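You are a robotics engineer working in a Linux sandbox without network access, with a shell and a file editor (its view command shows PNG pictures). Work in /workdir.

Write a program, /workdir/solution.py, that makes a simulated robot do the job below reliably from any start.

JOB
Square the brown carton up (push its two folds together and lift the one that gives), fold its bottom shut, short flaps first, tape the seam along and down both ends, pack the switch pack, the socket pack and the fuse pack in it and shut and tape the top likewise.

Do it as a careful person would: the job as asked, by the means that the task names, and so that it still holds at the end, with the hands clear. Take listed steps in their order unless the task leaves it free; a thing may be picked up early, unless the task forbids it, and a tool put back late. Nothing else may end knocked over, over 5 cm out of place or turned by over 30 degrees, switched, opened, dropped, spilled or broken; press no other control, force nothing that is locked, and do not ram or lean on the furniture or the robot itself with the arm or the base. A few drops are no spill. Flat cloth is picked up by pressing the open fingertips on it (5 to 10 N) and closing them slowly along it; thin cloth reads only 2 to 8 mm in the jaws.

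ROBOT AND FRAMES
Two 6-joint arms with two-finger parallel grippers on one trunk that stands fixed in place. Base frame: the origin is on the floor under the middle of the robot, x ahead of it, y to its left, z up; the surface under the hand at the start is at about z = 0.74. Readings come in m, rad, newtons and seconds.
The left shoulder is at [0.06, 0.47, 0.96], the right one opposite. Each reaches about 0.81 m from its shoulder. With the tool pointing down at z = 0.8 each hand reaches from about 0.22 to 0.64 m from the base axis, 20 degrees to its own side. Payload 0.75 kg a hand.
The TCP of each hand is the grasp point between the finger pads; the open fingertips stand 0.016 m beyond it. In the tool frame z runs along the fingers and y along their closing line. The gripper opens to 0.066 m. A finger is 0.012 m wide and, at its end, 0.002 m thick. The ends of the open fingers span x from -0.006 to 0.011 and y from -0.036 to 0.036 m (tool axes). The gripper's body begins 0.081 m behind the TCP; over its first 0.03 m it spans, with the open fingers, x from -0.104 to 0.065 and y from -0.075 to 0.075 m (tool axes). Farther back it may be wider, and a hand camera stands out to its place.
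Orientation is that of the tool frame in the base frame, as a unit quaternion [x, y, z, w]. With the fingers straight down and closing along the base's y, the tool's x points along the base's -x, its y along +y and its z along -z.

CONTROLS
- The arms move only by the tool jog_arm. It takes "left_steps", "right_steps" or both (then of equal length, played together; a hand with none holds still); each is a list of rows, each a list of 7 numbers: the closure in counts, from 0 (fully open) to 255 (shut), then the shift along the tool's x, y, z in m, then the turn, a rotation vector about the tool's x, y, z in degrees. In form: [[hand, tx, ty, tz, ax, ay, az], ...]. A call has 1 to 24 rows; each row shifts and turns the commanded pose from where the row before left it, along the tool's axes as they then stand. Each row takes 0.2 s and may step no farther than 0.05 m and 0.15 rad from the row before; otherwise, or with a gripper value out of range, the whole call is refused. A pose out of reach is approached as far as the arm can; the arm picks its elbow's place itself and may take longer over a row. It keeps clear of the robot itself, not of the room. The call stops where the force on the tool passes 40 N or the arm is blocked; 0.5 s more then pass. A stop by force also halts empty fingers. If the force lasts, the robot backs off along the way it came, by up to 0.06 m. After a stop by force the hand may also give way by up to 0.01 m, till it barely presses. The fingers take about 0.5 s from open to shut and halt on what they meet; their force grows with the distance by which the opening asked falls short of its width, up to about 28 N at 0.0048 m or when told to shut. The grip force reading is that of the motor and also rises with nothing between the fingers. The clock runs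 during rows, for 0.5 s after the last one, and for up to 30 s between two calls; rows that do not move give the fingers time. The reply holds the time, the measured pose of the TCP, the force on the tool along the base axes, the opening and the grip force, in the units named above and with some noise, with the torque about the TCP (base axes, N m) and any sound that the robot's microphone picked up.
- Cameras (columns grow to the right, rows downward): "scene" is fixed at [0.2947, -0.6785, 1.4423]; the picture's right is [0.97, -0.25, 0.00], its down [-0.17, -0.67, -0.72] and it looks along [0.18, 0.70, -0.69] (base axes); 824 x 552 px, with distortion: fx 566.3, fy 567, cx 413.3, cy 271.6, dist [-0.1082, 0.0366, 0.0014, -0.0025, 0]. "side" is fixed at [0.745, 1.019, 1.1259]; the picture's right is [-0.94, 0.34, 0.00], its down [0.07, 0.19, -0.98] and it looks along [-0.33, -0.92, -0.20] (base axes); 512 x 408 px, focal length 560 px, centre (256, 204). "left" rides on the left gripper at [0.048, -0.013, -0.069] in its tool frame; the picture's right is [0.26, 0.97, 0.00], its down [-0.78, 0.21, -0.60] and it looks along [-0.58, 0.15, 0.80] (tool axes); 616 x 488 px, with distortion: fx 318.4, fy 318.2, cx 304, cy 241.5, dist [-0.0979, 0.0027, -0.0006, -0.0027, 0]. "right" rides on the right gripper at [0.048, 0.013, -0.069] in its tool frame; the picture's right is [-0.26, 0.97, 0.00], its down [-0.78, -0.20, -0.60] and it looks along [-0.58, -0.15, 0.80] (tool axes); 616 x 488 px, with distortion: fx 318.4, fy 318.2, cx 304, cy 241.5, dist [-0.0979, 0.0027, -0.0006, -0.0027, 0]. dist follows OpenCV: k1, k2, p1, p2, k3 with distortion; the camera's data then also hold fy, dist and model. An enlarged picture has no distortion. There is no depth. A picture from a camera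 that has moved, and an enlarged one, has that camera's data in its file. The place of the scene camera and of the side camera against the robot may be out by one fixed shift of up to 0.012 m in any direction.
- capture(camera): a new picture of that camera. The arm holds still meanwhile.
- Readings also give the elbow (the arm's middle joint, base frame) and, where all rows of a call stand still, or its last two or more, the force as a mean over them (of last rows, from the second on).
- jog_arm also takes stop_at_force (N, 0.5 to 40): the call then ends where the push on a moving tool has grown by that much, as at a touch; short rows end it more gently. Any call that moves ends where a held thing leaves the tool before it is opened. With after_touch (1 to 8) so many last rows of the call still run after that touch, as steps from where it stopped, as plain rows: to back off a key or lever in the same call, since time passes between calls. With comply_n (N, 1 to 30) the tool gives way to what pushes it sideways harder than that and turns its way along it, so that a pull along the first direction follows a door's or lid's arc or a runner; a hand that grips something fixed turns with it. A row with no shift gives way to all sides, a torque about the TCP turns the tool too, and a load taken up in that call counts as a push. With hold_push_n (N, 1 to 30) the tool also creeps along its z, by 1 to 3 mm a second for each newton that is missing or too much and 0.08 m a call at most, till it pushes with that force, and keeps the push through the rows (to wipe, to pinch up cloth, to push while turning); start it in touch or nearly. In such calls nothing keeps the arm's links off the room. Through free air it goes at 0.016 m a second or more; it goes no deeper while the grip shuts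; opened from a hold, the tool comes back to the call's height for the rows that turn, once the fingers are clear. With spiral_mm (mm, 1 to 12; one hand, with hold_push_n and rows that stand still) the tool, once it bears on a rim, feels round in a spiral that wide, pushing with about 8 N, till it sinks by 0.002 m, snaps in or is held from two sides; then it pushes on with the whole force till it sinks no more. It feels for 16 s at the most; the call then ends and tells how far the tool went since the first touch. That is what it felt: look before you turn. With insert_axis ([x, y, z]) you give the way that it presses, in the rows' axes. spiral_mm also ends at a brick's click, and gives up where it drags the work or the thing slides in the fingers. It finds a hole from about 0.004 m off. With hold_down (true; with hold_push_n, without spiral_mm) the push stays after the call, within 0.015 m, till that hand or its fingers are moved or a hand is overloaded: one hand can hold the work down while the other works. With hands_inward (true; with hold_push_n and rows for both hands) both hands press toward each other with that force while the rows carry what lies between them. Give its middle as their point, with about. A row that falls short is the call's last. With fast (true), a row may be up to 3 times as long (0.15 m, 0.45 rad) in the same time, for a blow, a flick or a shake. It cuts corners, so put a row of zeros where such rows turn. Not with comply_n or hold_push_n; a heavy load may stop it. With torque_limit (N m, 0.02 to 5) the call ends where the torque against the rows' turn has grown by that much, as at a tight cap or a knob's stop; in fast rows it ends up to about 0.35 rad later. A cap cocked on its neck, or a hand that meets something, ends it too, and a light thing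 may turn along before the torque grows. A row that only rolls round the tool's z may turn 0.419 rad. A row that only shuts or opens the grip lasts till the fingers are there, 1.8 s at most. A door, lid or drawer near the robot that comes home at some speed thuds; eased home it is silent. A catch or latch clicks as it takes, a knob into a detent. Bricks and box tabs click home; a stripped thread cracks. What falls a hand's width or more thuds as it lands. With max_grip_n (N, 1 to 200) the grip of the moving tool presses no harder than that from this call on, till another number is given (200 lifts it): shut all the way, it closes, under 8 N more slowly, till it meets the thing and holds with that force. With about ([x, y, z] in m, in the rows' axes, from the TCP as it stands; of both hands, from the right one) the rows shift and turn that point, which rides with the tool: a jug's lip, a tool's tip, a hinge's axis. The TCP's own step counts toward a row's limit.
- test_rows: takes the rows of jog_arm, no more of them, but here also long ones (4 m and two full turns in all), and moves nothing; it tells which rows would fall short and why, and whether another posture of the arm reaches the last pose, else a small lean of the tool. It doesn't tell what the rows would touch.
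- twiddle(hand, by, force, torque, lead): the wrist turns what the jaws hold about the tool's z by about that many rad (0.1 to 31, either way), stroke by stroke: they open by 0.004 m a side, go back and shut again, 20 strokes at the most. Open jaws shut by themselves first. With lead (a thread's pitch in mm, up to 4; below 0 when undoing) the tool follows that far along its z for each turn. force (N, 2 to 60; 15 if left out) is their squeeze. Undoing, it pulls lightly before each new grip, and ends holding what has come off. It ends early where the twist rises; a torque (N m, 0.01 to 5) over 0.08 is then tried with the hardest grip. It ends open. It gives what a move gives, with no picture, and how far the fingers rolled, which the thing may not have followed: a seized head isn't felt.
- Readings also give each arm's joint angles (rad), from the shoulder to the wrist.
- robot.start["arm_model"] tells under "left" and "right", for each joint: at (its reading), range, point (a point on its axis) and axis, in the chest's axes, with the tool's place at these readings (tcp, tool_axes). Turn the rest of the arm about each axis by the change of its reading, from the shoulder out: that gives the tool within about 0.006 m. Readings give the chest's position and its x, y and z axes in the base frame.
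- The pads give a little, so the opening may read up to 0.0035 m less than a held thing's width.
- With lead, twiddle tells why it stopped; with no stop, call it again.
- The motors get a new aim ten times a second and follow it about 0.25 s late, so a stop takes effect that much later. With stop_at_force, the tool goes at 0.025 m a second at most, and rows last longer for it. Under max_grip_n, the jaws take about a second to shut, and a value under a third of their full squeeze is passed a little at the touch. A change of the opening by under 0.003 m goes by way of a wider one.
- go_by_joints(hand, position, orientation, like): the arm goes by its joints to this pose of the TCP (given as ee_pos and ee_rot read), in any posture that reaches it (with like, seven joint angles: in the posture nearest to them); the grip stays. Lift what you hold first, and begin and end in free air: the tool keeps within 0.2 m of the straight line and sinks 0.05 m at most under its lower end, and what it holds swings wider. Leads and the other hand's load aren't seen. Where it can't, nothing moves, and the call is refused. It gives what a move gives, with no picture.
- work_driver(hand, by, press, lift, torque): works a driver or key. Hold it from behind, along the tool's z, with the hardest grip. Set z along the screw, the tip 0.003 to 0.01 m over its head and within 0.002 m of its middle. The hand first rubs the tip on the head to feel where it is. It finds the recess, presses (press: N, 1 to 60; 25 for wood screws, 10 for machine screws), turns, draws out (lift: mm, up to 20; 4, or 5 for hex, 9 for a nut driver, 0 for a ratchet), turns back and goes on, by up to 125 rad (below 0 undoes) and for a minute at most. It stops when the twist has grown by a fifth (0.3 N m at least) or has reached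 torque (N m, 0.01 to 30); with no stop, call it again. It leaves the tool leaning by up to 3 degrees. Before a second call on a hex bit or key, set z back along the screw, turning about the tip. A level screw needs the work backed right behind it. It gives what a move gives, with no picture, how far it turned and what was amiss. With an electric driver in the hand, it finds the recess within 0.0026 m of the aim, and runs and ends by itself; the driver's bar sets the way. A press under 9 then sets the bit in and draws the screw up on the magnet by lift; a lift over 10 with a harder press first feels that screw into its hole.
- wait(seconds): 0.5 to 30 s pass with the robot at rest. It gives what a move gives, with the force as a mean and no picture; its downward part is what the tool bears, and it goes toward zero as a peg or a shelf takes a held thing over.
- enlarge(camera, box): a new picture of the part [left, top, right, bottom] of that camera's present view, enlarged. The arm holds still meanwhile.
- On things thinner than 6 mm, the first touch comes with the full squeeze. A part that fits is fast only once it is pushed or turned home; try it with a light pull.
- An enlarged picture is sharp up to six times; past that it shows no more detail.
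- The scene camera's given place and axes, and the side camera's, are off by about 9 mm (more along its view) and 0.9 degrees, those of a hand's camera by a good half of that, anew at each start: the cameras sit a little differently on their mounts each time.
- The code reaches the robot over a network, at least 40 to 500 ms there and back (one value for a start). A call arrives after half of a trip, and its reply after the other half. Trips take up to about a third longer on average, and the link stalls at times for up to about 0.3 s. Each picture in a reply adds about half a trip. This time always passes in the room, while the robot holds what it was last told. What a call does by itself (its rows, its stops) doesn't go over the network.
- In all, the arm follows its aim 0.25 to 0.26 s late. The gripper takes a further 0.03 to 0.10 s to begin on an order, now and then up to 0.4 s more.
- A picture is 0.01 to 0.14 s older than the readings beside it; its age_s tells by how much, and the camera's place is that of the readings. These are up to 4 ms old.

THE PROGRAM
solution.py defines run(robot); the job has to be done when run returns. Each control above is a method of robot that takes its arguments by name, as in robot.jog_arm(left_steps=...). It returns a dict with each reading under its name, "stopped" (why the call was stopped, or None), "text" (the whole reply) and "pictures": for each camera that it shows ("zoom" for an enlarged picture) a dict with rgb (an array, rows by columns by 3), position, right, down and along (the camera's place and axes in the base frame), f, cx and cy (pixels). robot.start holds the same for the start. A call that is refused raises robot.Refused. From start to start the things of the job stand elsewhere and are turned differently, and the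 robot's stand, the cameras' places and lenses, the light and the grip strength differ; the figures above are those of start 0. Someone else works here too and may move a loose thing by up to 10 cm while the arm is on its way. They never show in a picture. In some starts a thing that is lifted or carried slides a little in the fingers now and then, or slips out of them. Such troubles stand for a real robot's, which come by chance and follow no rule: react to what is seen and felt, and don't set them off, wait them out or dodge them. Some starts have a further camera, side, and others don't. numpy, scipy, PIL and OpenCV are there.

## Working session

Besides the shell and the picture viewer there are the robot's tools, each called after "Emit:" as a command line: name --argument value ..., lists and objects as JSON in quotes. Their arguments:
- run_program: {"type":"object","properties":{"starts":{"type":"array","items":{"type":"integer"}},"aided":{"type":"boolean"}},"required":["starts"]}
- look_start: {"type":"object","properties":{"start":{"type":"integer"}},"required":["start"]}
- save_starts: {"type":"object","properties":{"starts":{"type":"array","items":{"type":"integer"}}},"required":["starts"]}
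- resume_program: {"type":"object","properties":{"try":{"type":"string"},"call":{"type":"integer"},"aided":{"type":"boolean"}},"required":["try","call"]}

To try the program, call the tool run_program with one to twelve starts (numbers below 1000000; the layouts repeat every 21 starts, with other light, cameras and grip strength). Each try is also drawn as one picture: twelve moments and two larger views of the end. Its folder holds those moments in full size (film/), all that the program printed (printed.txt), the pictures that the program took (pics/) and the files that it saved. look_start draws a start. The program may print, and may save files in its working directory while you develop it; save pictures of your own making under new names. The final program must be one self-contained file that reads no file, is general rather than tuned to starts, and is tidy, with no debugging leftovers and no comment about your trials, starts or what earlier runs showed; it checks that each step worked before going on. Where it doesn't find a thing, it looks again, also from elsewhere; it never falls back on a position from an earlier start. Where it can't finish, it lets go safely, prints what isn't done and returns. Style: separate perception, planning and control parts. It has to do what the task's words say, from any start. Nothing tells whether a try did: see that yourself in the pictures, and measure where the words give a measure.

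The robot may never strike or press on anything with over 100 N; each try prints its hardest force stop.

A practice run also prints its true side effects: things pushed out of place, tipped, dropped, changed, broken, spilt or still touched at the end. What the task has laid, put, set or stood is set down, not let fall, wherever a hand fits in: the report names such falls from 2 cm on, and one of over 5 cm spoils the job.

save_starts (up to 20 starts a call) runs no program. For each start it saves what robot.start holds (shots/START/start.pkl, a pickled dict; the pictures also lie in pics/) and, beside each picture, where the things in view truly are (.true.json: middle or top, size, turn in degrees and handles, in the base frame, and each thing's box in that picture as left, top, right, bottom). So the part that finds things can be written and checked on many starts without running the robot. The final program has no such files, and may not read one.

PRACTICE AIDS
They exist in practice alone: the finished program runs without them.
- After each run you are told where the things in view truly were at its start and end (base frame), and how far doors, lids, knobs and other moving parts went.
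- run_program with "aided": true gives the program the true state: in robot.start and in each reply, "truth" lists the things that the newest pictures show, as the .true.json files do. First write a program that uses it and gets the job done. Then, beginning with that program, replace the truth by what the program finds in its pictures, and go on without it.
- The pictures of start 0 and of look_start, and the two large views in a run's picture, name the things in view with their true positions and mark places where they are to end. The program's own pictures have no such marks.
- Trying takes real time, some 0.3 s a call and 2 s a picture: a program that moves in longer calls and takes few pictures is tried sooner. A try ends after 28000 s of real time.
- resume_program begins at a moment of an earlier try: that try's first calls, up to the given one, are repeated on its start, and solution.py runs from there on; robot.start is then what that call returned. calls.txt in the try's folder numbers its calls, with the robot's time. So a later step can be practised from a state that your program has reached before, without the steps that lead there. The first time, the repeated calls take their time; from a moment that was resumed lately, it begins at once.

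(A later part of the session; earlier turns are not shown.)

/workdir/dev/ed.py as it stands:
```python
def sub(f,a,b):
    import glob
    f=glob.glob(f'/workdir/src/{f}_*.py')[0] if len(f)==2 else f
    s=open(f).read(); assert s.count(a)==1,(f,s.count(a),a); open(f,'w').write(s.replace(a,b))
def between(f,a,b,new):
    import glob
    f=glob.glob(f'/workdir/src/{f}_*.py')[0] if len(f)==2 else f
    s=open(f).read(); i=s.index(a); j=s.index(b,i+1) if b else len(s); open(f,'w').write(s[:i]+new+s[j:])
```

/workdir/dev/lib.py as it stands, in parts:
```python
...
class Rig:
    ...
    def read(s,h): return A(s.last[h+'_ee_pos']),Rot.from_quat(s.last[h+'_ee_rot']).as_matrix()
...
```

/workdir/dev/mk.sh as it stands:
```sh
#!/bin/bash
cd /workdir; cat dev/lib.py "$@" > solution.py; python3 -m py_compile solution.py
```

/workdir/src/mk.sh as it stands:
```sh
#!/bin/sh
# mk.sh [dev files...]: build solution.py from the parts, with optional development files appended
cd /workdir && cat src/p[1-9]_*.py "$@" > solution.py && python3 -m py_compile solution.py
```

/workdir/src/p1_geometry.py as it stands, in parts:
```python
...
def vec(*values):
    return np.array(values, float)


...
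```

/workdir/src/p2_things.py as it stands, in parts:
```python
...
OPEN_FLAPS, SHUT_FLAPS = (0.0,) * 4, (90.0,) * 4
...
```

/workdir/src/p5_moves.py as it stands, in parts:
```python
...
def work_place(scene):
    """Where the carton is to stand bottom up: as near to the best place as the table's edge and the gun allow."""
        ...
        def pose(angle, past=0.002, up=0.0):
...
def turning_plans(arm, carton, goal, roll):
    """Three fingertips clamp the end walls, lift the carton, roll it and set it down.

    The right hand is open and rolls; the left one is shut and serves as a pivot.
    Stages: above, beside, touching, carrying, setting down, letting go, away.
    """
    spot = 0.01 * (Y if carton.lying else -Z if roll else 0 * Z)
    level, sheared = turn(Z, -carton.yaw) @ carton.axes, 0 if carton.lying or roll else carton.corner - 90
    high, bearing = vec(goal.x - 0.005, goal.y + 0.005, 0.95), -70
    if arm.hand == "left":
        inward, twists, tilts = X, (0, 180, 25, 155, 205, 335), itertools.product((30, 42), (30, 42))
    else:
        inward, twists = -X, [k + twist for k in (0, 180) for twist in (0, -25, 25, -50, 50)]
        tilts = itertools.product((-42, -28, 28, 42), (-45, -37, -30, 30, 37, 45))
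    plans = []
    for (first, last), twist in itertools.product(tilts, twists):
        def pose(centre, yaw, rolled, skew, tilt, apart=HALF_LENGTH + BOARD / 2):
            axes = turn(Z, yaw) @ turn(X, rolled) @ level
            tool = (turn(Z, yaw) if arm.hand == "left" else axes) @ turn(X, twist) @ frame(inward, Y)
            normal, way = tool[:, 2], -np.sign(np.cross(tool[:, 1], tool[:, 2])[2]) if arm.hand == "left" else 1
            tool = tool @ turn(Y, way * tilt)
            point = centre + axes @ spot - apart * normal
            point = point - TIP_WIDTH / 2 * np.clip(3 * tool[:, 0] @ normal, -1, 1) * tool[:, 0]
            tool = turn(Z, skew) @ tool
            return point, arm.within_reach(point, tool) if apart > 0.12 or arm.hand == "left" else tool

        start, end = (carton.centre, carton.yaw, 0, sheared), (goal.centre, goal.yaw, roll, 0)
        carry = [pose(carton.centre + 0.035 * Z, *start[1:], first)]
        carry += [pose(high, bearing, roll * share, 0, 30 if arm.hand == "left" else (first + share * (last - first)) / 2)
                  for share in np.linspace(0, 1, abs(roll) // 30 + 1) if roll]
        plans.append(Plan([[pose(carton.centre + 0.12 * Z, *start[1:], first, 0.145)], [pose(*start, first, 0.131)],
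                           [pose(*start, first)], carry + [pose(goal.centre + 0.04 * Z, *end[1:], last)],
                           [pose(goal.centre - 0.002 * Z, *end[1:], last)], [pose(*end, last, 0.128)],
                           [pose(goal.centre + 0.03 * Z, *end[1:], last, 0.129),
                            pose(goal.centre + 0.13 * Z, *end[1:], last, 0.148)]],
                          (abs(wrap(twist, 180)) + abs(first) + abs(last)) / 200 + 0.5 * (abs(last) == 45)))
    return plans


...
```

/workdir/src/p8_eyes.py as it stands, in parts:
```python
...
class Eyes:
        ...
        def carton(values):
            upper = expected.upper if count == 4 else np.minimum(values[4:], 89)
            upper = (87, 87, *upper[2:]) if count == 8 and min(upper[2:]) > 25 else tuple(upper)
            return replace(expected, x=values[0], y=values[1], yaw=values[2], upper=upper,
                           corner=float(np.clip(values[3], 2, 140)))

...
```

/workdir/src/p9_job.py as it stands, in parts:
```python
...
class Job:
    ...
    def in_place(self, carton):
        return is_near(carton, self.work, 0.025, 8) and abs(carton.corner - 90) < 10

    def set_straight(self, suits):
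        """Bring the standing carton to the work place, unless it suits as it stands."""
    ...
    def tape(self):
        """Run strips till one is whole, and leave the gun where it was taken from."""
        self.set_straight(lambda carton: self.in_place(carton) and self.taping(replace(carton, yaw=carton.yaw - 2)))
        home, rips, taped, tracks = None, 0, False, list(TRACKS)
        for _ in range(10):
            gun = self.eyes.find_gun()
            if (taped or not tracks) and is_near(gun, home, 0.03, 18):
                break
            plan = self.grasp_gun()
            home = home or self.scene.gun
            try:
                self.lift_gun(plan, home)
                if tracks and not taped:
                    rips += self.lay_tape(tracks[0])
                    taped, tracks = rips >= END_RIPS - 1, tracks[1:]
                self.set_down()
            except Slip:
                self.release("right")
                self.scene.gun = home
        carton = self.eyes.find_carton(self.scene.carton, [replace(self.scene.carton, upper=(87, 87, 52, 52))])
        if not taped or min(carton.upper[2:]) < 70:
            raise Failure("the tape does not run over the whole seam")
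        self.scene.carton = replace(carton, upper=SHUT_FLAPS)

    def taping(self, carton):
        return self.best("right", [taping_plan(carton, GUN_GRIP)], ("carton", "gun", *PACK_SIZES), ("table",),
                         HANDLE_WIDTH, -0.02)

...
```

```bash
cd /workdir && cat > /tmp/e.py <<'E'
exec(open('/workdir/dev/ed.py').read())
sub('p9','''        self.set_straight(lambda carton: self.in_place(carton) and self.taping(replace(carton, yaw=carton.yaw - 2)))
''','''        def suits(carton):
            return self.in_place(carton) and self.taping(replace(carton, yaw=carton.yaw - 2))

        if not suits(self.scene.carton):
            self.work = work_place(self.scene)
            self.set_straight(suits)
''')
sub('p5','''    high, bearing = vec(goal.x - 0.005, goal.y + 0.005, 0.95), -70
''','''    high, bearing = vec(goal.x - 0.005, goal.y + 0.005, 0.95), -70
    lift = 0.035 if roll or carton.lower != SHUT_FLAPS else 0.01
''')
sub('p5','carry = [pose(carton.centre + 0.035 * Z,','carry = [pose(carton.centre + lift * Z,')
sub('p5','''                           [pose(*start, first)], carry + [pose(goal.centre + 0.04 * Z, *end[1:], last)],''','''                           [pose(*start, first)], carry + [pose(goal.centre + (lift + 0.005) * Z, *end[1:], last)],''')
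E
python3 /tmp/e.py; cat src/p2_things.py; cat dev/go.sh; dev/go.sh 079_start23 5 TRUST=True
```

```text
# ======================================================================================
# Models of the things
# ======================================================================================

TABLE = 0.74
BOARD = 0.0035
HALF_LENGTH, HALF_WIDTH = 0.1118, 0.0768         # to the middle of the walls' board
SHORT_HINGE, LONG_HINGE = 0.0475, 0.051          # from the middle of the walls
FLAP = 0.075
SHUT = LONG_HINGE + BOARD / 2
OPEN_FLAPS, SHUT_FLAPS = (0.0,) * 4, (90.0,) * 4


@dataclass(frozen=True)
class Carton:
    """The carton is a tube with four flaps at either mouth.

    u runs along its long walls, `axis` through the tube and w across. The `upper` mouth is the
    one that `axis` points to: on top when the carton stands, its bottom when it lies. Flaps are
    listed as -u, +u (the short ones), -w, +w; 0 is straight, 90 shut, below 0 splayed.
    `corner` is the angle between the walls: about 2 when flat, 90 when square.
    """
    x: float
    y: float
    yaw: float
    lying: bool = True
    corner: float = 2.0
    upper: tuple = OPEN_FLAPS
    lower: tuple = OPEN_FLAPS

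    @property
    def axes(self):
        u = heading(self.yaw)
        axis = np.cross(u, Z) if self.lying else Z
        return np.column_stack([u, np.cross(axis, u), axis])

    @property
    def rise(self):
        """Half the distance between the long walls."""
        return (HALF_WIDTH - BOARD / 2) * sin(self.corner) + BOARD / 2

    @property
    def centre(self):
        if self.lying:
            return vec(self.x, self.y, TABLE + self.rise + BOARD / 2)
        return vec(self.x, self.y, TABLE + max(SHUT, LONG_HINGE + FLAP * cos(self.lower[2])))

    def at(self, along, across, height):
        return self.centre + self.axes @ vec(along, across, height)

    def ground(self):
        """A tall box over the ground that it takes."""
        along, across = HALF_LENGTH + HALF_WIDTH * abs(cos(self.corner)), HALF_WIDTH + BOARD / 2
        half = vec(along, LONG_HINGE + FLAP if self.lying else across, 1)
        return Box("ground", vec(self.x, self.y, TABLE), turn(Z, self.yaw), half)

    def wall(self, side):
        """Middle, inward normal, hinge height and half length of a wall, in the carton's axes."""
        sign = 1 if side % 2 else -1
        c, s = cos(self.corner), sin(self.corner)
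        if side < 2:
            return sign * vec(0.11 + s * BOARD / 2, -c * BOARD / 2, 0), -sign * vec(s, -c, 0), SHORT_HINGE, 0.075
        return sign * vec(0.075 * c, self.rise, 0), -sign * Y, LONG_HINGE, 0.11

    def hinge(self, side):
        """Middle of an upper flap's hinge, and its wall's inward normal."""
        middle, inward, height, _ = self.wall(side)
        return self.centre + self.axes @ (middle + height * Z), self.axes @ inward

    def boxes(self):
        out = []
        for side in range(4):
            middle, inward, height, length = self.wall(side)
            edge = np.cross(Z, inward)
            out.append(Box(f"carton wall {side}", middle, np.column_stack([inward, edge, Z]),
                           vec(BOARD / 2, length, height)))
            for mouth, sign, angles in (("upper", 1, self.upper), ("lower", -1, self.lower)):
                tilt = angles[side]
                along = sign * cos(tilt) * Z + sin(tilt) * inward
                out.append(Box(f"carton {mouth} flap {side}", middle + sign * height * Z + along * FLAP / 2,
                               np.column_stack([np.cross(edge, along), edge, along]),
                               vec(BOARD / 2, length - 0.001, FLAP / 2)))
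        centre, axes = self.centre, self.axes
        return [box.placed(centre, axes) for box in out]


PACK_SIZES = {"switch pack": (0.115, 0.056, 0.034), "socket pack": (0.115, 0.056, 0.038),
              "fuse pack": (0.085, 0.05, 0.034)}


@dataclass(frozen=True)
class Pack:
    name: str
    x: float
    y: float
    yaw: float
    size: tuple
    foot: float = TABLE

    @property
    def centre(self):
        return vec(self.x, self.y, self.foot + self.size[2] / 2)

    @property
    def axes(self):
        return turn(Z, self.yaw)

    def boxes(self):
        return [Box(self.name, self.centre, self.axes, vec(*self.size) / 2)]

    def spheres(self):
        length, width, height = np.array(self.size) / 2
        return np.array([[along, across, 0, height + 0.003] for across in (height - width, width - height)
                         for along in np.linspace(height - length, length - height, 4)])


# The tape gun's frame: origin in the middle of the handle, x toward the nose, z up when it lies.
GUN_HEIGHT = 0.029
ROLL, ROLL_RADIUS = vec(0.1283, 0.0267, 0), 0.054
ROLLER, ROLLER_RADIUS = vec(0.2335, -0.0335, 0), 0.0125
TAPE_WIDTH, HANDLE_WIDTH = 0.048, 0.022
GUN_MASS, GUN_BALANCE = 0.55, vec(0.12, 0, 0)
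GUN_PARTS = [block("gun handle", (-0.06, -0.011, -0.016), (0.068, 0.011, 0.016)),
             Drum("gun roll", ROLL, np.eye(3), vec(ROLL_RADIUS, ROLL_RADIUS, TAPE_WIDTH / 2)),
             Drum("gun hub", ROLL, np.eye(3), vec(0.038, 0.038, TAPE_WIDTH / 2 + 0.0005)),
             Box("gun tape", vec(0.1985, -0.012, 0), turn(Z, -55), vec(0.041, 0.0005, TAPE_WIDTH / 2)),
             Drum("gun roller", ROLLER, np.eye(3), vec(ROLLER_RADIUS, ROLLER_RADIUS, 0.026))]
GUN_RED_PARTS = [GUN_PARTS[0], GUN_PARTS[2]]
GUN_SPHERES = np.array([[-0.045, 0, 0, 0.02], [0, 0, 0, 0.02], [*ROLLER, 0.029], [0.2, -0.01, 0, 0.029]]
                       + [[*(ROLL + 0.03 * heading(a)), 0.029] for a in range(0, 360, 60)])


@dataclass(frozen=True)
class Gun:
    x: float
    y: float
    yaw: float

    @property
    def centre(self):
        return vec(self.x, self.y, TABLE + GUN_HEIGHT)

    @property
    def axes(self):
        return turn(Z, self.yaw)

    def boxes(self):
        return [box.placed(self.centre, self.axes) for box in GUN_PARTS]


@dataclass
class Grip:
    """The pose of the fingertips in the frame of a thing."""
    point: np.ndarray
    axes: np.ndarray

    def on(self, centre, axes):
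        """The fingertips' pose when the thing has this one."""
        return centre + axes @ self.point, axes @ self.axes

    def carried(self, point, tool):
        """The thing's pose when the fingertips have this one."""
        axes = tool @ self.axes.T
        return point - axes @ self.point, axes

    def in_tool(self, points):
        return (points - self.point) @ self.axes + TIP

    def spheres(self, spheres):
        return np.column_stack([self.in_tool(spheres[:, :3]), spheres[:, 3]])


@dataclass
class Scene:
    """What is known to stand on the table."""
    carton: Carton = None
    gun: Gun = None
    packs: dict = field(default_factory=dict)
    fixtures: list = field(default_factory=list)
    table: Box = None                            # a tall box with the table top's outline

    def boxes(self, without=()):
        things = [thing for thing in (self.carton, self.gun, *self.packs.values()) if thing is not None]
        boxes = [box for thing in things for box in thing.boxes()] + self.fixtures + [PLATFORM]
        return [box for box in boxes if not box.name.startswith(tuple(without))]

    def on_table(self, points):
        """How far points lie within the table's edges."""
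        return -self.table.distance(points)
#!/bin/sh
# go.sh [run K] [NAME=value ...]: build with the shim, optionally resuming at step K of a run
cd /workdir; python3 - "$@" <<'P'
import sys,base64,zlib,pickle,glob
a=[x for x in sys.argv[1:] if '=' not in x]; o=''
if a:
    d=glob.glob(f'runs/{a[0]}*')[0]; b=open(f'{d}/state{a[1]}.pkl','rb').read(); o+='RESUME=%r\n'%base64.b64encode(zlib.compress(b)); print('resume',d,'call',pickle.loads(b)['n'])
o+=''.join(x+'\n' for x in sys.argv[1:] if '=' in x)
open('/tmp/opts.py','w').write(o)
P
src/mk.sh dev/aid.py $X /tmp/opts.py
resume runs/079_start23 call 225
```

Emit:
resume_program --try "079_start23" --call 225 --aided true

```text
start 23: the program ran to its end; ended at 1536 s after 379 calls; force stops 0; side effects: none; picture: runs/080_start23/film.png
truly, at the start (base frame, m): brown carton middle [0.447, -0.16, 0.742], turned -66.0 degrees; switch pack middle [0.461, 0.164, 0.757], turned -152.0 degrees; brown carton inside top [0.406, -0.178, 0.818], turned -66.0 degrees; socket pack middle [0.637, 0.156, 0.759], turned -32.0 degrees; fuse pack middle [0.525, 0.036, 0.757], turned 87.0 degrees; brown carton left bottom flap middle [0.355, -0.162, 0.748], turned to 0.0 degrees (shut 90.0, open 0.0); brown carton front bottom flap middle [0.366, -0.196, 0.742], turned to 0.0 degrees (shut 90.0, open 0.0); brown carton left wall middle [0.433, -0.128, 0.748], turned to 2.0 degrees (shut 90.0, open 0.0); brown carton back bottom flap middle [0.427, -0.333, 0.751], turned to 0.0 degrees (shut 90.0, open 0.0); brown carton back wall middle [0.508, -0.297, 0.751], turned to 178.0 degrees (shut 90.0, open 0.0); brown carton right bottom flap middle [0.445, -0.363, 0.744], turned to -0.0 degrees (shut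 90.0, open 0.0); brown carton left top flap middle [0.51, -0.093, 0.748], turned to 0.0 degrees (shut 90.0, open 0.0); brown carton front top flap middle [0.528, -0.124, 0.742], turned to 0.0 degrees (shut 90.0, open 0.0); brown carton right wall middle [0.522, -0.329, 0.744], turned to 2.0 degrees (shut 90.0, open 0.0); brown carton back top flap middle [0.589, -0.261, 0.751], turned to 0.0 degrees (shut 90.0, open 0.0); brown carton right top flap middle [0.6, -0.294, 0.744], turned to -0.0 degrees (shut 90.0, open 0.0)
truly, at the end (base frame, m): brown carton middle [0.486, -0.024, 0.792], turned -38.0 degrees; switch pack middle [0.475, -0.12, 0.764], turned -37.0 degrees; brown carton inside top [0.439, -0.084, 0.748], turned -38.0 degrees; socket pack middle [0.475, -0.123, 0.8], turned -38.0 degrees; fuse pack middle [0.387, -0.053, 0.764], turned 141.0 degrees; brown carton back top flap middle [0.416, -0.116, 0.843], turned to 89.9 degrees (shut 90.0, open 0.0); brown carton right top flap middle [0.497, -0.131, 0.839], turned to 89.8 degrees (shut 90.0, open 0.0)
truly, parts that move: brown carton left bottom flap turns from 90 (shut) to 0 (open) degrees: 0 at the start, 0 to 147.7 on the way, 89.7 at the end; brown carton front bottom flap turns from 90 (shut) to 0 (open) degrees: 0 at the start, -3.4 to 90.4 on the way, 90 at the end; brown carton left wall turns from 90 (shut) to 0 (open) degrees: 2 at the start, 2 to 135 on the way, 89.3 at the end; brown carton back bottom flap turns from 90 (shut) to 0 (open) degrees: 0 at the start, -2.8 to 90.3 on the way, 90 at the end; brown carton back wall turns from 90 (shut) to 0 (open) degrees: 178 at the start, 45 to 178 on the way, 90.7 at the end; brown carton right bottom flap turns from 90 (shut) to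 0 (open) degrees: -0 at the start, -0 to 150.6 on the way, 89.7 at the end; brown carton left top flap turns from 90 (shut) to 0 (open) degrees: 0 at the start, -102.1 to 97.8 on the way, 89.8 at the end; brown carton front top flap turns from 90 (shut) to 0 (open) degrees: 0 at the start, -31.9 to 90.3 on the way, 90.1 at the end
== 5 stand the carton on its bottom @226 1s (426 -72 866) y-34 h-90 u0 c89 (90 91 90 90)
== 6 open the top flaps wide @282 71s (413 -47 792) y-43 h90 u-0 c91 (0 0 -0 1)
306 see carton n2 q[0.73] 1s err (-0 0) -0.5 c-0 (-60 -1 -0 -0) BAD
== 7 pack the switch pack @324 107s (408 -49 793) y-45 h90 u-0 c91 (-60 -60 -16 -16)
== 8 pack the socket pack @350 140s (408 -50 793) y-45 h90 u-0 c91 (-60 -60 -16 -16)
== 9 pack the fuse pack @386 179s (409 -50 792) y-45 h90 u-0 c91 (-60 -60 -16 -16)
== 10 fold the top shut @425 228s (410 -51 792) y-45 h90 u-0 c91 (-60 -60 -16 -16)
== 11 tape the top @493 301s (408 -56 792) y-47 h90 u-0 c91 (88 88 51 52)
  strip |rsrsrrr||rrrr|rrrrrr|r|||r||||||r||sr|s (-15 0 -8) lateral -9 1
end @602 (440 -84 792) y-38 h90 u-0 c91 (90 90 90 90)
```

```bash
cd /workdir && cat src/p6_views.py src/p7_fitting.py
```

```text
# ======================================================================================
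# Perception: pictures and calibration
# ======================================================================================

# Postures from which the hands' cameras see the whole table, with every joint at varied angles.
SURVEY = {"left": [[0.98, 0.21, 1.71, 0.06, 0.7, 0.44], [1.07, 0.31, 1.73, -0.96, 1.09, -0.72],
                   [0.69, 0.6, 0.96, 0.1, 1.83, 0.34], [0.73, 0.56, 0.76, 0.4, 1.69, 0.68],
                   [0.18, 0.27, 1.29, 0.52, 1.68, -0.55], [-0.28, 0.15, 1.93, 1.02, 1.55, 0.06],
                   [-0.01, 0.01, 2.05, -2.33, -1.43, 2.46], [0.91, 0.62, 0.8, 2.78, -1.47, 1.74]],
          "right": [[0.78, 0.22, 1.46, 0.11, 1.36, 0.47], [1.09, 0.4, 1.48, -0.61, 1.69, 0.55],
                    [1.11, 0.19, 1.92, -0.84, 1.3, -0.51], [1.2, 0.31, 1.11, -0.61, 1.77, -2.16],
                    [1.05, 0.76, 0.88, -0.85, 1.96, -1.43], [0.41, 0.41, 0.94, -0.43, 1.99, -1.66],
                    [-0.04, 0.1, 1.55, 0.58, 1.58, -0.42], [-0.24, 0.05, 1.86, -2.14, -1.45, -2.33]]}
FINGER_OUTLINE = np.array([[x, y, z] for xs, ys, z in (((-0.003, 0.008), (0, 0.003), 0.016),
                                                       ((-0.047, 0.021), (0.012, 0.042), -0.056))
                           for x in xs for y in ys])
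BALL = unit([point for point in itertools.product((-1, 0, 1), repeat=3) if any(point)])


def camera_pose(picture):
    return np.array(picture["position"]), np.column_stack([picture[key] for key in ("right", "down", "along")])


def given_mount(reading, hand):
    """The place of a hand's camera in the tool's frame, as the robot gives it."""
    position, axes = camera_pose(reading["pictures"][hand])
    tool = Rotation.from_quat(reading[hand + "_ee_rot"]).as_matrix()
    return tool.T @ (position - reading[hand + "_ee_pos"]), from_rotvec(to_rotvec(tool.T @ axes))


class View:
    """A picture from a hand's camera, freed of distortion. `free` is false where it shows the robot."""

    def __init__(self, picture, hand, mount, arms, postures, openings):
        self.arms, self.hand, self.postures, self.openings = arms, hand, dict(postures), dict(openings)
        self.f, self.middle = picture["f"], vec(picture["cx"], picture["cy"])
        pinhole = np.array([[self.f, 0, self.middle[0]], [0, self.f, self.middle[1]], [0, 0, 1]])
        lens = pinhole + np.diag([0, picture.get("fy", self.f) - self.f, 0])
        self.rgb = cv2.undistort(np.ascontiguousarray(picture["rgb"][..., :3]), lens,
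                                 np.array(picture.get("dist", [0.0] * 5)), None, pinhole)
        position, axes = camera_pose(picture)
        tool = from_rotvec(to_rotvec(axes)) @ mount[1].T
        fine = arms[hand].read_joints(position - tool @ mount[0], tool, postures[hand][4] < 0)
        if np.abs(fine - postures[hand]).max() < 0.015:
            self.postures[hand] = fine
        self.place()

    @cached_property
    def smooth(self):
        """The picture with even grain in light and shade."""
        return np.sqrt(cv2.GaussianBlur(self.rgb.astype(np.float32), (0, 0), 0.7) + 4)

    def place(self):
        """Work out the camera's pose and the robot's outline from the arms' present calibration."""
        arm = self.arms[self.hand]
        point, tool = arm.pose(self.postures[self.hand], at=np.zeros(3))
        self.position, self.axes = point + tool @ arm.camera[0], tool @ arm.camera[1]
        hidden = np.zeros(self.rgb.shape[:2], np.uint8)
        for side in (1, -1):
            finger = (FINGER_OUTLINE + self.openings[self.hand] / 2 * Y) * vec(1, side, 1)
            self.paint(hidden, point + finger @ tool.T)
        partner = other(self.hand)
        centres, radii = self.arms[partner].spheres(self.postures[partner], self.openings[partner])
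        first = FINGERS + len(BODY_SPHERES)
        for k, (centre, radius) in enumerate(zip(centres, radii + 0.012)):
            if not first <= k < first + len(self.arms[partner].held):
                self.paint(hidden, centre + radius * BALL)
        self.free = cv2.dilate(hidden, np.ones((11, 11), np.uint8)) == 0

    def paint(self, image, points, scale=1.0):
        """Fill in the outline of a convex body, in an image of that scale."""
        if ((points - self.position) @ self.axes[:, 2]).max() > 0.01:
            pixels = (np.clip(self.project(points), -9999, 9999) + 0.5) * scale - 0.5
            cv2.fillConvexPoly(image, cv2.convexHull(np.round(16 * pixels).astype(np.int32)), 1, shift=4)

    def rays(self, pixels):
        flat = (pixels - self.middle) / self.f
        return np.concatenate([flat, np.ones_like(flat[..., :1])], -1) @ self.axes.T

    def project(self, points):
        """Pixels of points; those behind the camera land far outside the picture."""
        local = (points - self.position) @ self.axes
        return self.middle + self.f * local[..., :2] / np.maximum(local[..., 2:], 0.005)

    def sample(self, image, pixels):
        """An image's values at pixels (rows by columns by 2), 0 outside of it."""
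        return cv2.remap(image, np.clip(pixels, -9, 9999).astype(np.float32), None, cv2.INTER_LINEAR)


def match_views(views):
    """Pairs of features: the indices of the two views, and the two rays in their cameras' axes."""
    sift, features, pairs = cv2.SIFT_create(1200, contrastThreshold=0.015), [], []
    for view in views:
        free = ndimage.binary_erosion(view.free, iterations=4).astype(np.uint8)
        keys, codes = sift.detectAndCompute(cv2.cvtColor(view.rgb, cv2.COLOR_RGB2GRAY), free)
        if len(keys) < 20:
            features.append(None)
            continue
        flat = (np.array([key.pt for key in keys]) - 0.25 - view.middle) / view.f
        features.append((np.c_[flat, np.ones(len(flat))], np.sqrt(codes / codes.sum(1, keepdims=True))))
    for i, j in itertools.combinations([k for k, own in enumerate(features) if own is not None], 2):
        likeness = features[i][1] @ features[j][1].T
        best = likeness.argmax(1)
        rows = np.arange(len(best))
        nearest = likeness[rows, best]
        mutual = nearest >= likeness.max(0)[best]
        likeness[rows, best] = 0
        good = mutual & (1 - nearest < 0.6 * (1 - likeness.max(1)))
        if good.sum() < 12:
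            continue
        a, b = features[i][0][good], features[j][0][best[good]]
        _, agree = cv2.findEssentialMat(a[:, :2], b[:, :2], np.eye(3), cv2.RANSAC, 0.99, 1.2 / views[i].f, 300)
        if agree is not None and np.count_nonzero(agree) >= 12:
            chosen = np.random.default_rng(0).permutation(np.flatnonzero(agree))[:60]
            pairs += [(i, j, a[k], b[k]) for k in chosen]
    if len(pairs) < 100:
        raise Failure("the pictures have too little in common to calibrate the arms")
    return [np.array(column) for column in zip(*pairs)]


def softened(misses, scale, weights=1.0):
    """Residuals whose squares grow only slowly for misses beyond the scale."""
    return np.sign(misses) * scale * np.sqrt(weights * np.log1p((misses / scale) ** 2))


class Calibration:
    """Joint offsets, arm seats and camera mounts under which the rays of matched features meet."""

    SPREAD = np.tile(np.r_[[0.05] * 6, [0.005] * 3, [0.01] * 2, [0.004] * 3, [0.007] * 3], 2)

    def __init__(self, views, mounts):
        self.views, self.mounts = views, mounts
        self.first, self.second, *self.rays = match_views(views)
        self.values = np.zeros(len(self.SPREAD))
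        for scale in (12, 3, 1):
            self.values = least_squares(self.residuals, self.values, x_scale=self.SPREAD, max_nfev=12,
                                        args=(scale,)).x
        self.adopt(self.values)

    def apply(self, values):
        for hand, own in zip(HANDS, values.reshape(2, -1)):
            arm, views = self.views[0].arms[hand], [view for view in self.views if view.hand == hand]
            arm.offsets, arm.seat = own[:6], (own[6:9], from_rotvec([*own[9:11], 0]))
            arm.camera = self.mounts[hand][0] + own[11:14], from_rotvec(own[14:]) @ self.mounts[hand][1]
            poses = arm.pose(np.array([view.postures[hand] for view in views]), at=arm.camera[0])
            for view, position, tool in zip(views, *poses):
                view.position, view.axes = position, tool @ arm.camera[1]

    def adopt(self, values):
        self.values = values
        self.apply(values)
        for view in self.views:
            view.place()

    def ray_pairs(self):
        positions, axes = (np.array(own) for own in zip(*((view.position, view.axes) for view in self.views)))
        a, b = (np.einsum("nij,nj->ni", axes[index], rays) for index, rays in zip((self.first, self.second), self.rays))
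        return positions[self.first], positions[self.second] - positions[self.first], a, b

    def misses(self):
        """By how many pixels the rays of each pair miss each other."""
        _, base, a, b = self.ray_pairs()
        across_a, across_b = np.cross(base, a), np.cross(base, b)
        return self.views[0].f * (across_a * b).sum(1) / np.sqrt((across_a ** 2 + across_b ** 2).sum(1))

    def residuals(self, values, scale=1.0):
        self.apply(values)
        return np.r_[softened(self.misses(), scale, 0.5), 2 * values / self.SPREAD]

    def points(self):
        """Where the rays meet."""
        origin, base, a, b = self.ray_pairs()
        normal = np.cross(a, b)
        depth = (np.cross(base, b) * normal).sum(1) / np.maximum((normal ** 2).sum(1), 1e-9)
        sound = (np.abs(self.misses()) < 1) & (depth > 0.1) & (np.linalg.norm(normal, axis=1) > 0.15)
        return (origin + depth[:, None] * a)[sound]


# ======================================================================================
# Perception: fitting models to pictures
# ======================================================================================

def tones(rgb):
    """Logarithms of red over green, blue over green, and brightness."""
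    red, green, blue = np.moveaxis(np.log(np.asarray(rgb, np.float32) + 6), -1, 0)
    return np.stack([red - green, blue - green, np.maximum(red, green)], -1)


def between(values, low, high, soft):
    return np.clip(np.minimum(values - low, high - values) / soft + 0.5, 0, 1)


# Ranges of the three tones, counted from those of the flat carton.
PLAIN_CARD = vec(0.22, -0.33, 5.15)
COLOURS = {"card": ((-0.16, 0.16), (-0.2, 0.14), (-0.5, 0.6)),
           "carton": ((-0.09, 0.13), (-0.2, 0.09), (-1.5, 0.45)),
           "table": ((-0.14, 0.12), (0.08, 0.33), (-1.9, -0.25)),
           "switch pack": ((-2, -0.42), (-4, -0.1), (-1.3, 1.5)),
           "socket pack": ((-0.6, -0.2), (0.12, 0.6), (-2.6, -0.25)),
           "fuse pack": ((0.14, 0.9), (-3, -0.17), (-1.1, 1.5)),
           "red": ((0.32, 3), (-0.22, 0.6), (-1.8, 1.5)),
           "gun": ((0.12, 3), (-3, 0.6), (-1.8, 1.5))}


def colour_map(view, colour, card):
    """How well each pixel has the colour, from 0 to 1. `card` holds each camera's tones of the carton.

    The packs are glossy, so a very bright pixel also counts in part for the colour that it would have without the glare.
    """
    def match(rgb):
        values = tones(rgb) - card[view.hand]
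        return np.prod([between(values[..., k], *COLOURS[colour][k], soft)
                        for k, soft in enumerate((0.05, 0.05, 0.2))], axis=0).astype(np.float32)

    rgb = cv2.GaussianBlur(view.rgb, (0, 0), 1.0).astype(np.float32)
    if colour not in PACK_SIZES:
        return match(rgb)
    unglared = np.where(rgb > 251, 320, rgb) - 0.65 * rgb.min(-1, keepdims=True)
    return np.maximum(match(rgb), np.where(rgb.max(-1) > 215, 0.65 * match(unglared), 0))


class Plane:
    """A level grid over the table, on which the views can be laid."""

    def __init__(self, height, step=0.004, low=(0.1, -0.68), high=(0.86, 0.42)):
        self.step = step
        xs, ys = np.arange(low[0], high[0], step), np.arange(low[1], high[1], step)
        self.points = np.stack([*np.meshgrid(xs, ys), np.full((len(ys), len(xs)), height)], -1)

    def mean(self, views, images):
        """The images' mean at each point, and the weight of the views behind it."""
        total = weight = 0
        for view, image in zip(views, images):
            pixels = view.project(self.points)
            seen = view.sample(view.free.astype(np.float32), pixels) * unit(view.position - self.points)[..., 2] ** 2
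            total, weight = total + seen * view.sample(image, pixels), weight + seen
        return (total / np.maximum(weight, 1e-3)).astype(np.float32), weight

    def best_match(self, values, boxes, yaws, rim=0.012):
        """Where the boxes' footprint has high values inside and low ones round it: score, x, y, yaw."""
        size = math.ceil((max(np.linalg.norm(box.corners()[:, :2], axis=1).max() for box in boxes) + rim) / self.step)
        patch = np.dstack([*np.meshgrid(*[np.arange(-size, size + 1) * self.step] * 2), np.zeros((2 * size + 1,) * 2)])
        best = (-1.0, 0, 0, 0)
        for yaw in yaws:
            gap = np.min([box.distance(patch @ turn(Z, yaw) + box.centre[2] * Z) for box in boxes], axis=0)
            inside, around = gap < 0, (gap > 0) & (gap < rim)
            score = cv2.filter2D(values, -1, inside / inside.sum() - 0.8 * around / around.sum(),
                                 borderType=cv2.BORDER_CONSTANT)
            at = np.unravel_index(score.argmax(), score.shape)
            best = max(best, (float(score[at]), *self.points[at][:2], yaw))
        return best


class Outline:
    """Compares the outline of the solids `make(values)` with a colour's maps of the views."""
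    SCALE, EVEN = 0.3, 0.45                      # a pixel with so much of the colour speaks neither for nor against

    def __init__(self, make, values, views, maps, others):
        def shrunk(image):
            return cv2.resize(image, None, fx=self.SCALE, fy=self.SCALE, interpolation=cv2.INTER_AREA)

        self.make, self.views, self.evidence, self.known = make, views, [], []
        for view, colour in zip(views, maps):
            depth = min(np.linalg.norm(box.centre - view.position) for box in make(values))
            covered = (~view.free).astype(np.uint8)
            for box in others:
                if np.linalg.norm(box.centre - view.position) < depth + 0.03:
                    view.paint(covered, box.corners())
            self.known.append(shrunk(1 - covered.astype(np.float32)))
            self.evidence.append(shrunk(colour - self.EVEN) * self.known[-1])

    def sums(self, values, images):
        """Each image's sum within the outline."""
        bodies, sums = [box.corners() for box in self.make(values)], []
        for view, image in zip(self.views, images):
            mask = np.zeros(image.shape, np.uint8)
            for body in bodies:
                view.paint(mask, body, self.SCALE)
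            sums.append(float((image * mask).sum()))
        return np.array(sums)

    def share(self, values, glossy):
        """The share of the outline's area that has the colour. For a glossy thing the best view counts."""
        evidence, area = self.sums(values, self.evidence), self.sums(values, self.known)
        pairs = zip(evidence, area) if glossy else [(evidence.sum(), area.sum())]
        return max(own / size + self.EVEN if size > 25 else 0.0 for own, size in pairs)

    def climb(self, values, steps):
        score = self.sums(values, self.evidence).sum()
        for _ in range(12):
            before = score
            for step, sign in itertools.product(np.diag(steps), (1, -1)):
                while (trial := self.sums(values + sign * step, self.evidence).sum()) > score + 2:
                    values, score = values + sign * step, trial
            if score == before:
                break
        return score, values

    def best(self, starts, steps):
        """The values under which the outline best covers the colour."""
        values = max((self.climb(np.array(start), 4 * steps) for start in starts), key=lambda result: result[0])[1]
        for factor in (2, 1, 0.5):
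            values = self.climb(values, factor * steps)[1]
        return values


def match_edges(view, solids, others, points, directions, reach):
    """For edge points that the view shows: their index, normal, found place along it, and weight."""
    index = np.flatnonzero(~np.any([box.hides(points, view.position) for box in solids + others], axis=0))
    pixels = view.project(points[index])
    tangent = view.project(points[index] + 0.001 * directions[index]) - pixels
    length = np.linalg.norm(tangent, axis=1)
    tangent = tangent / np.maximum(length, 1e-6)[:, None]
    normal = tangent[:, ::-1] * vec(-1, 1)
    offsets = np.arange(-reach - 1, reach + 1.1, 0.5)
    lines = pixels[:, None] + offsets[:, None] * normal[:, None]
    if not len(index):
        return index, normal, np.zeros(0), np.zeros(0), np.zeros(0, bool)
    body = np.zeros((2 * view.free.shape[0], 2 * view.free.shape[1]), np.uint8)
    for box in solids:
        view.paint(body, box.corners(), 2.0)
    within = view.sample(body, 2 * lines + 0.5) > 0
    middle = len(offsets) // 2
    outline = within[:, middle - 2] != within[:, middle + 2]
    usable = (view.sample(view.free.astype(np.uint8), lines).all(1) & (length > 0.25)
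              & (outline | within.all(1)))
    profile = sum(view.sample(view.smooth, lines + along * tangent[:, None]) for along in (-2, 0, 2)) / 3
    change = np.linalg.norm(profile[:, 2:] - profile[:, :-2], axis=-1)
    peaks = (change[:, 1:-1] >= change[:, :-2]) & (change[:, 1:-1] >= change[:, 2:])
    liking = peaks * np.sqrt(change[:, 1:-1]) * np.exp(-0.5 * (offsets[2:-2] / reach) ** 2)
    best, rows = liking.argmax(1) + 1, np.arange(len(index))
    before, peak, after = (change[rows, best + k] for k in (-1, 0, 1))
    found = offsets[best + 1] + 0.25 * np.clip((after - before) / np.maximum(2 * peak - before - after, 1e-6), -1, 1)
    weight = peaks.any(1) * np.clip((peak - 0.12) / 0.5, 0, 1) * np.where(outline, 1, 0.6)
    return [column[usable] for column in (index, normal, (pixels * normal).sum(1) + found, weight, outline)]


def edge_evidence(box, solids, others, views):
    """How much more of a box's edges, as far as the solids leave them in sight, is seen than is missed."""
    points, directions = box.edges(0.008)
    points, directions = box.centre + (points * box.half) @ box.axes.T, directions @ box.axes.T
    return sum((match_edges(view, solids, others, points, directions, 1.5)[3] - 0.2).sum() for view in views)


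def fit_edges(make, values, spread, views, others, reaches, spacing=0.008, further=None):
    """Refine values so that the edges of `make(values)` lie on edges in the views.

    Returns them with the share of the outline that does. `further(values)` gives more residuals.
    """
    start = np.array(values, float)
    samples = [box.edges(spacing) for box in make(start)]

    def edge_points(solids):
        return np.vstack([box.centre + (own * box.half) @ box.axes.T for box, (own, _) in zip(solids, samples)])

    for reach in reaches:
        solids = make(values)
        directions = np.vstack([own @ box.axes.T for box, (_, own) in zip(solids, samples)])
        matches = [match_edges(view, solids, others, edge_points(solids), directions, reach) for view in views]
        weight, outline = (np.concatenate([match[k] for match in matches]) for k in (3, 4))

        def misses(trial):
            points = edge_points(make(trial))
            return np.concatenate([(view.project(points[index]) * normal).sum(1) - found
                                   for view, (index, normal, found, _, _) in zip(views, matches)])

        def residuals(trial):
            return np.r_[softened(misses(trial), reach / 3, weight), (trial - start) / spread,
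                         further(trial) if further else ()]

        values = least_squares(residuals, values, x_scale=spread, max_nfev=6).x
    agree = (np.abs(misses(values)) < 1.5) & (weight > 0.15) & outline
    return values, agree.sum() / max(outline.sum(), 15)
```

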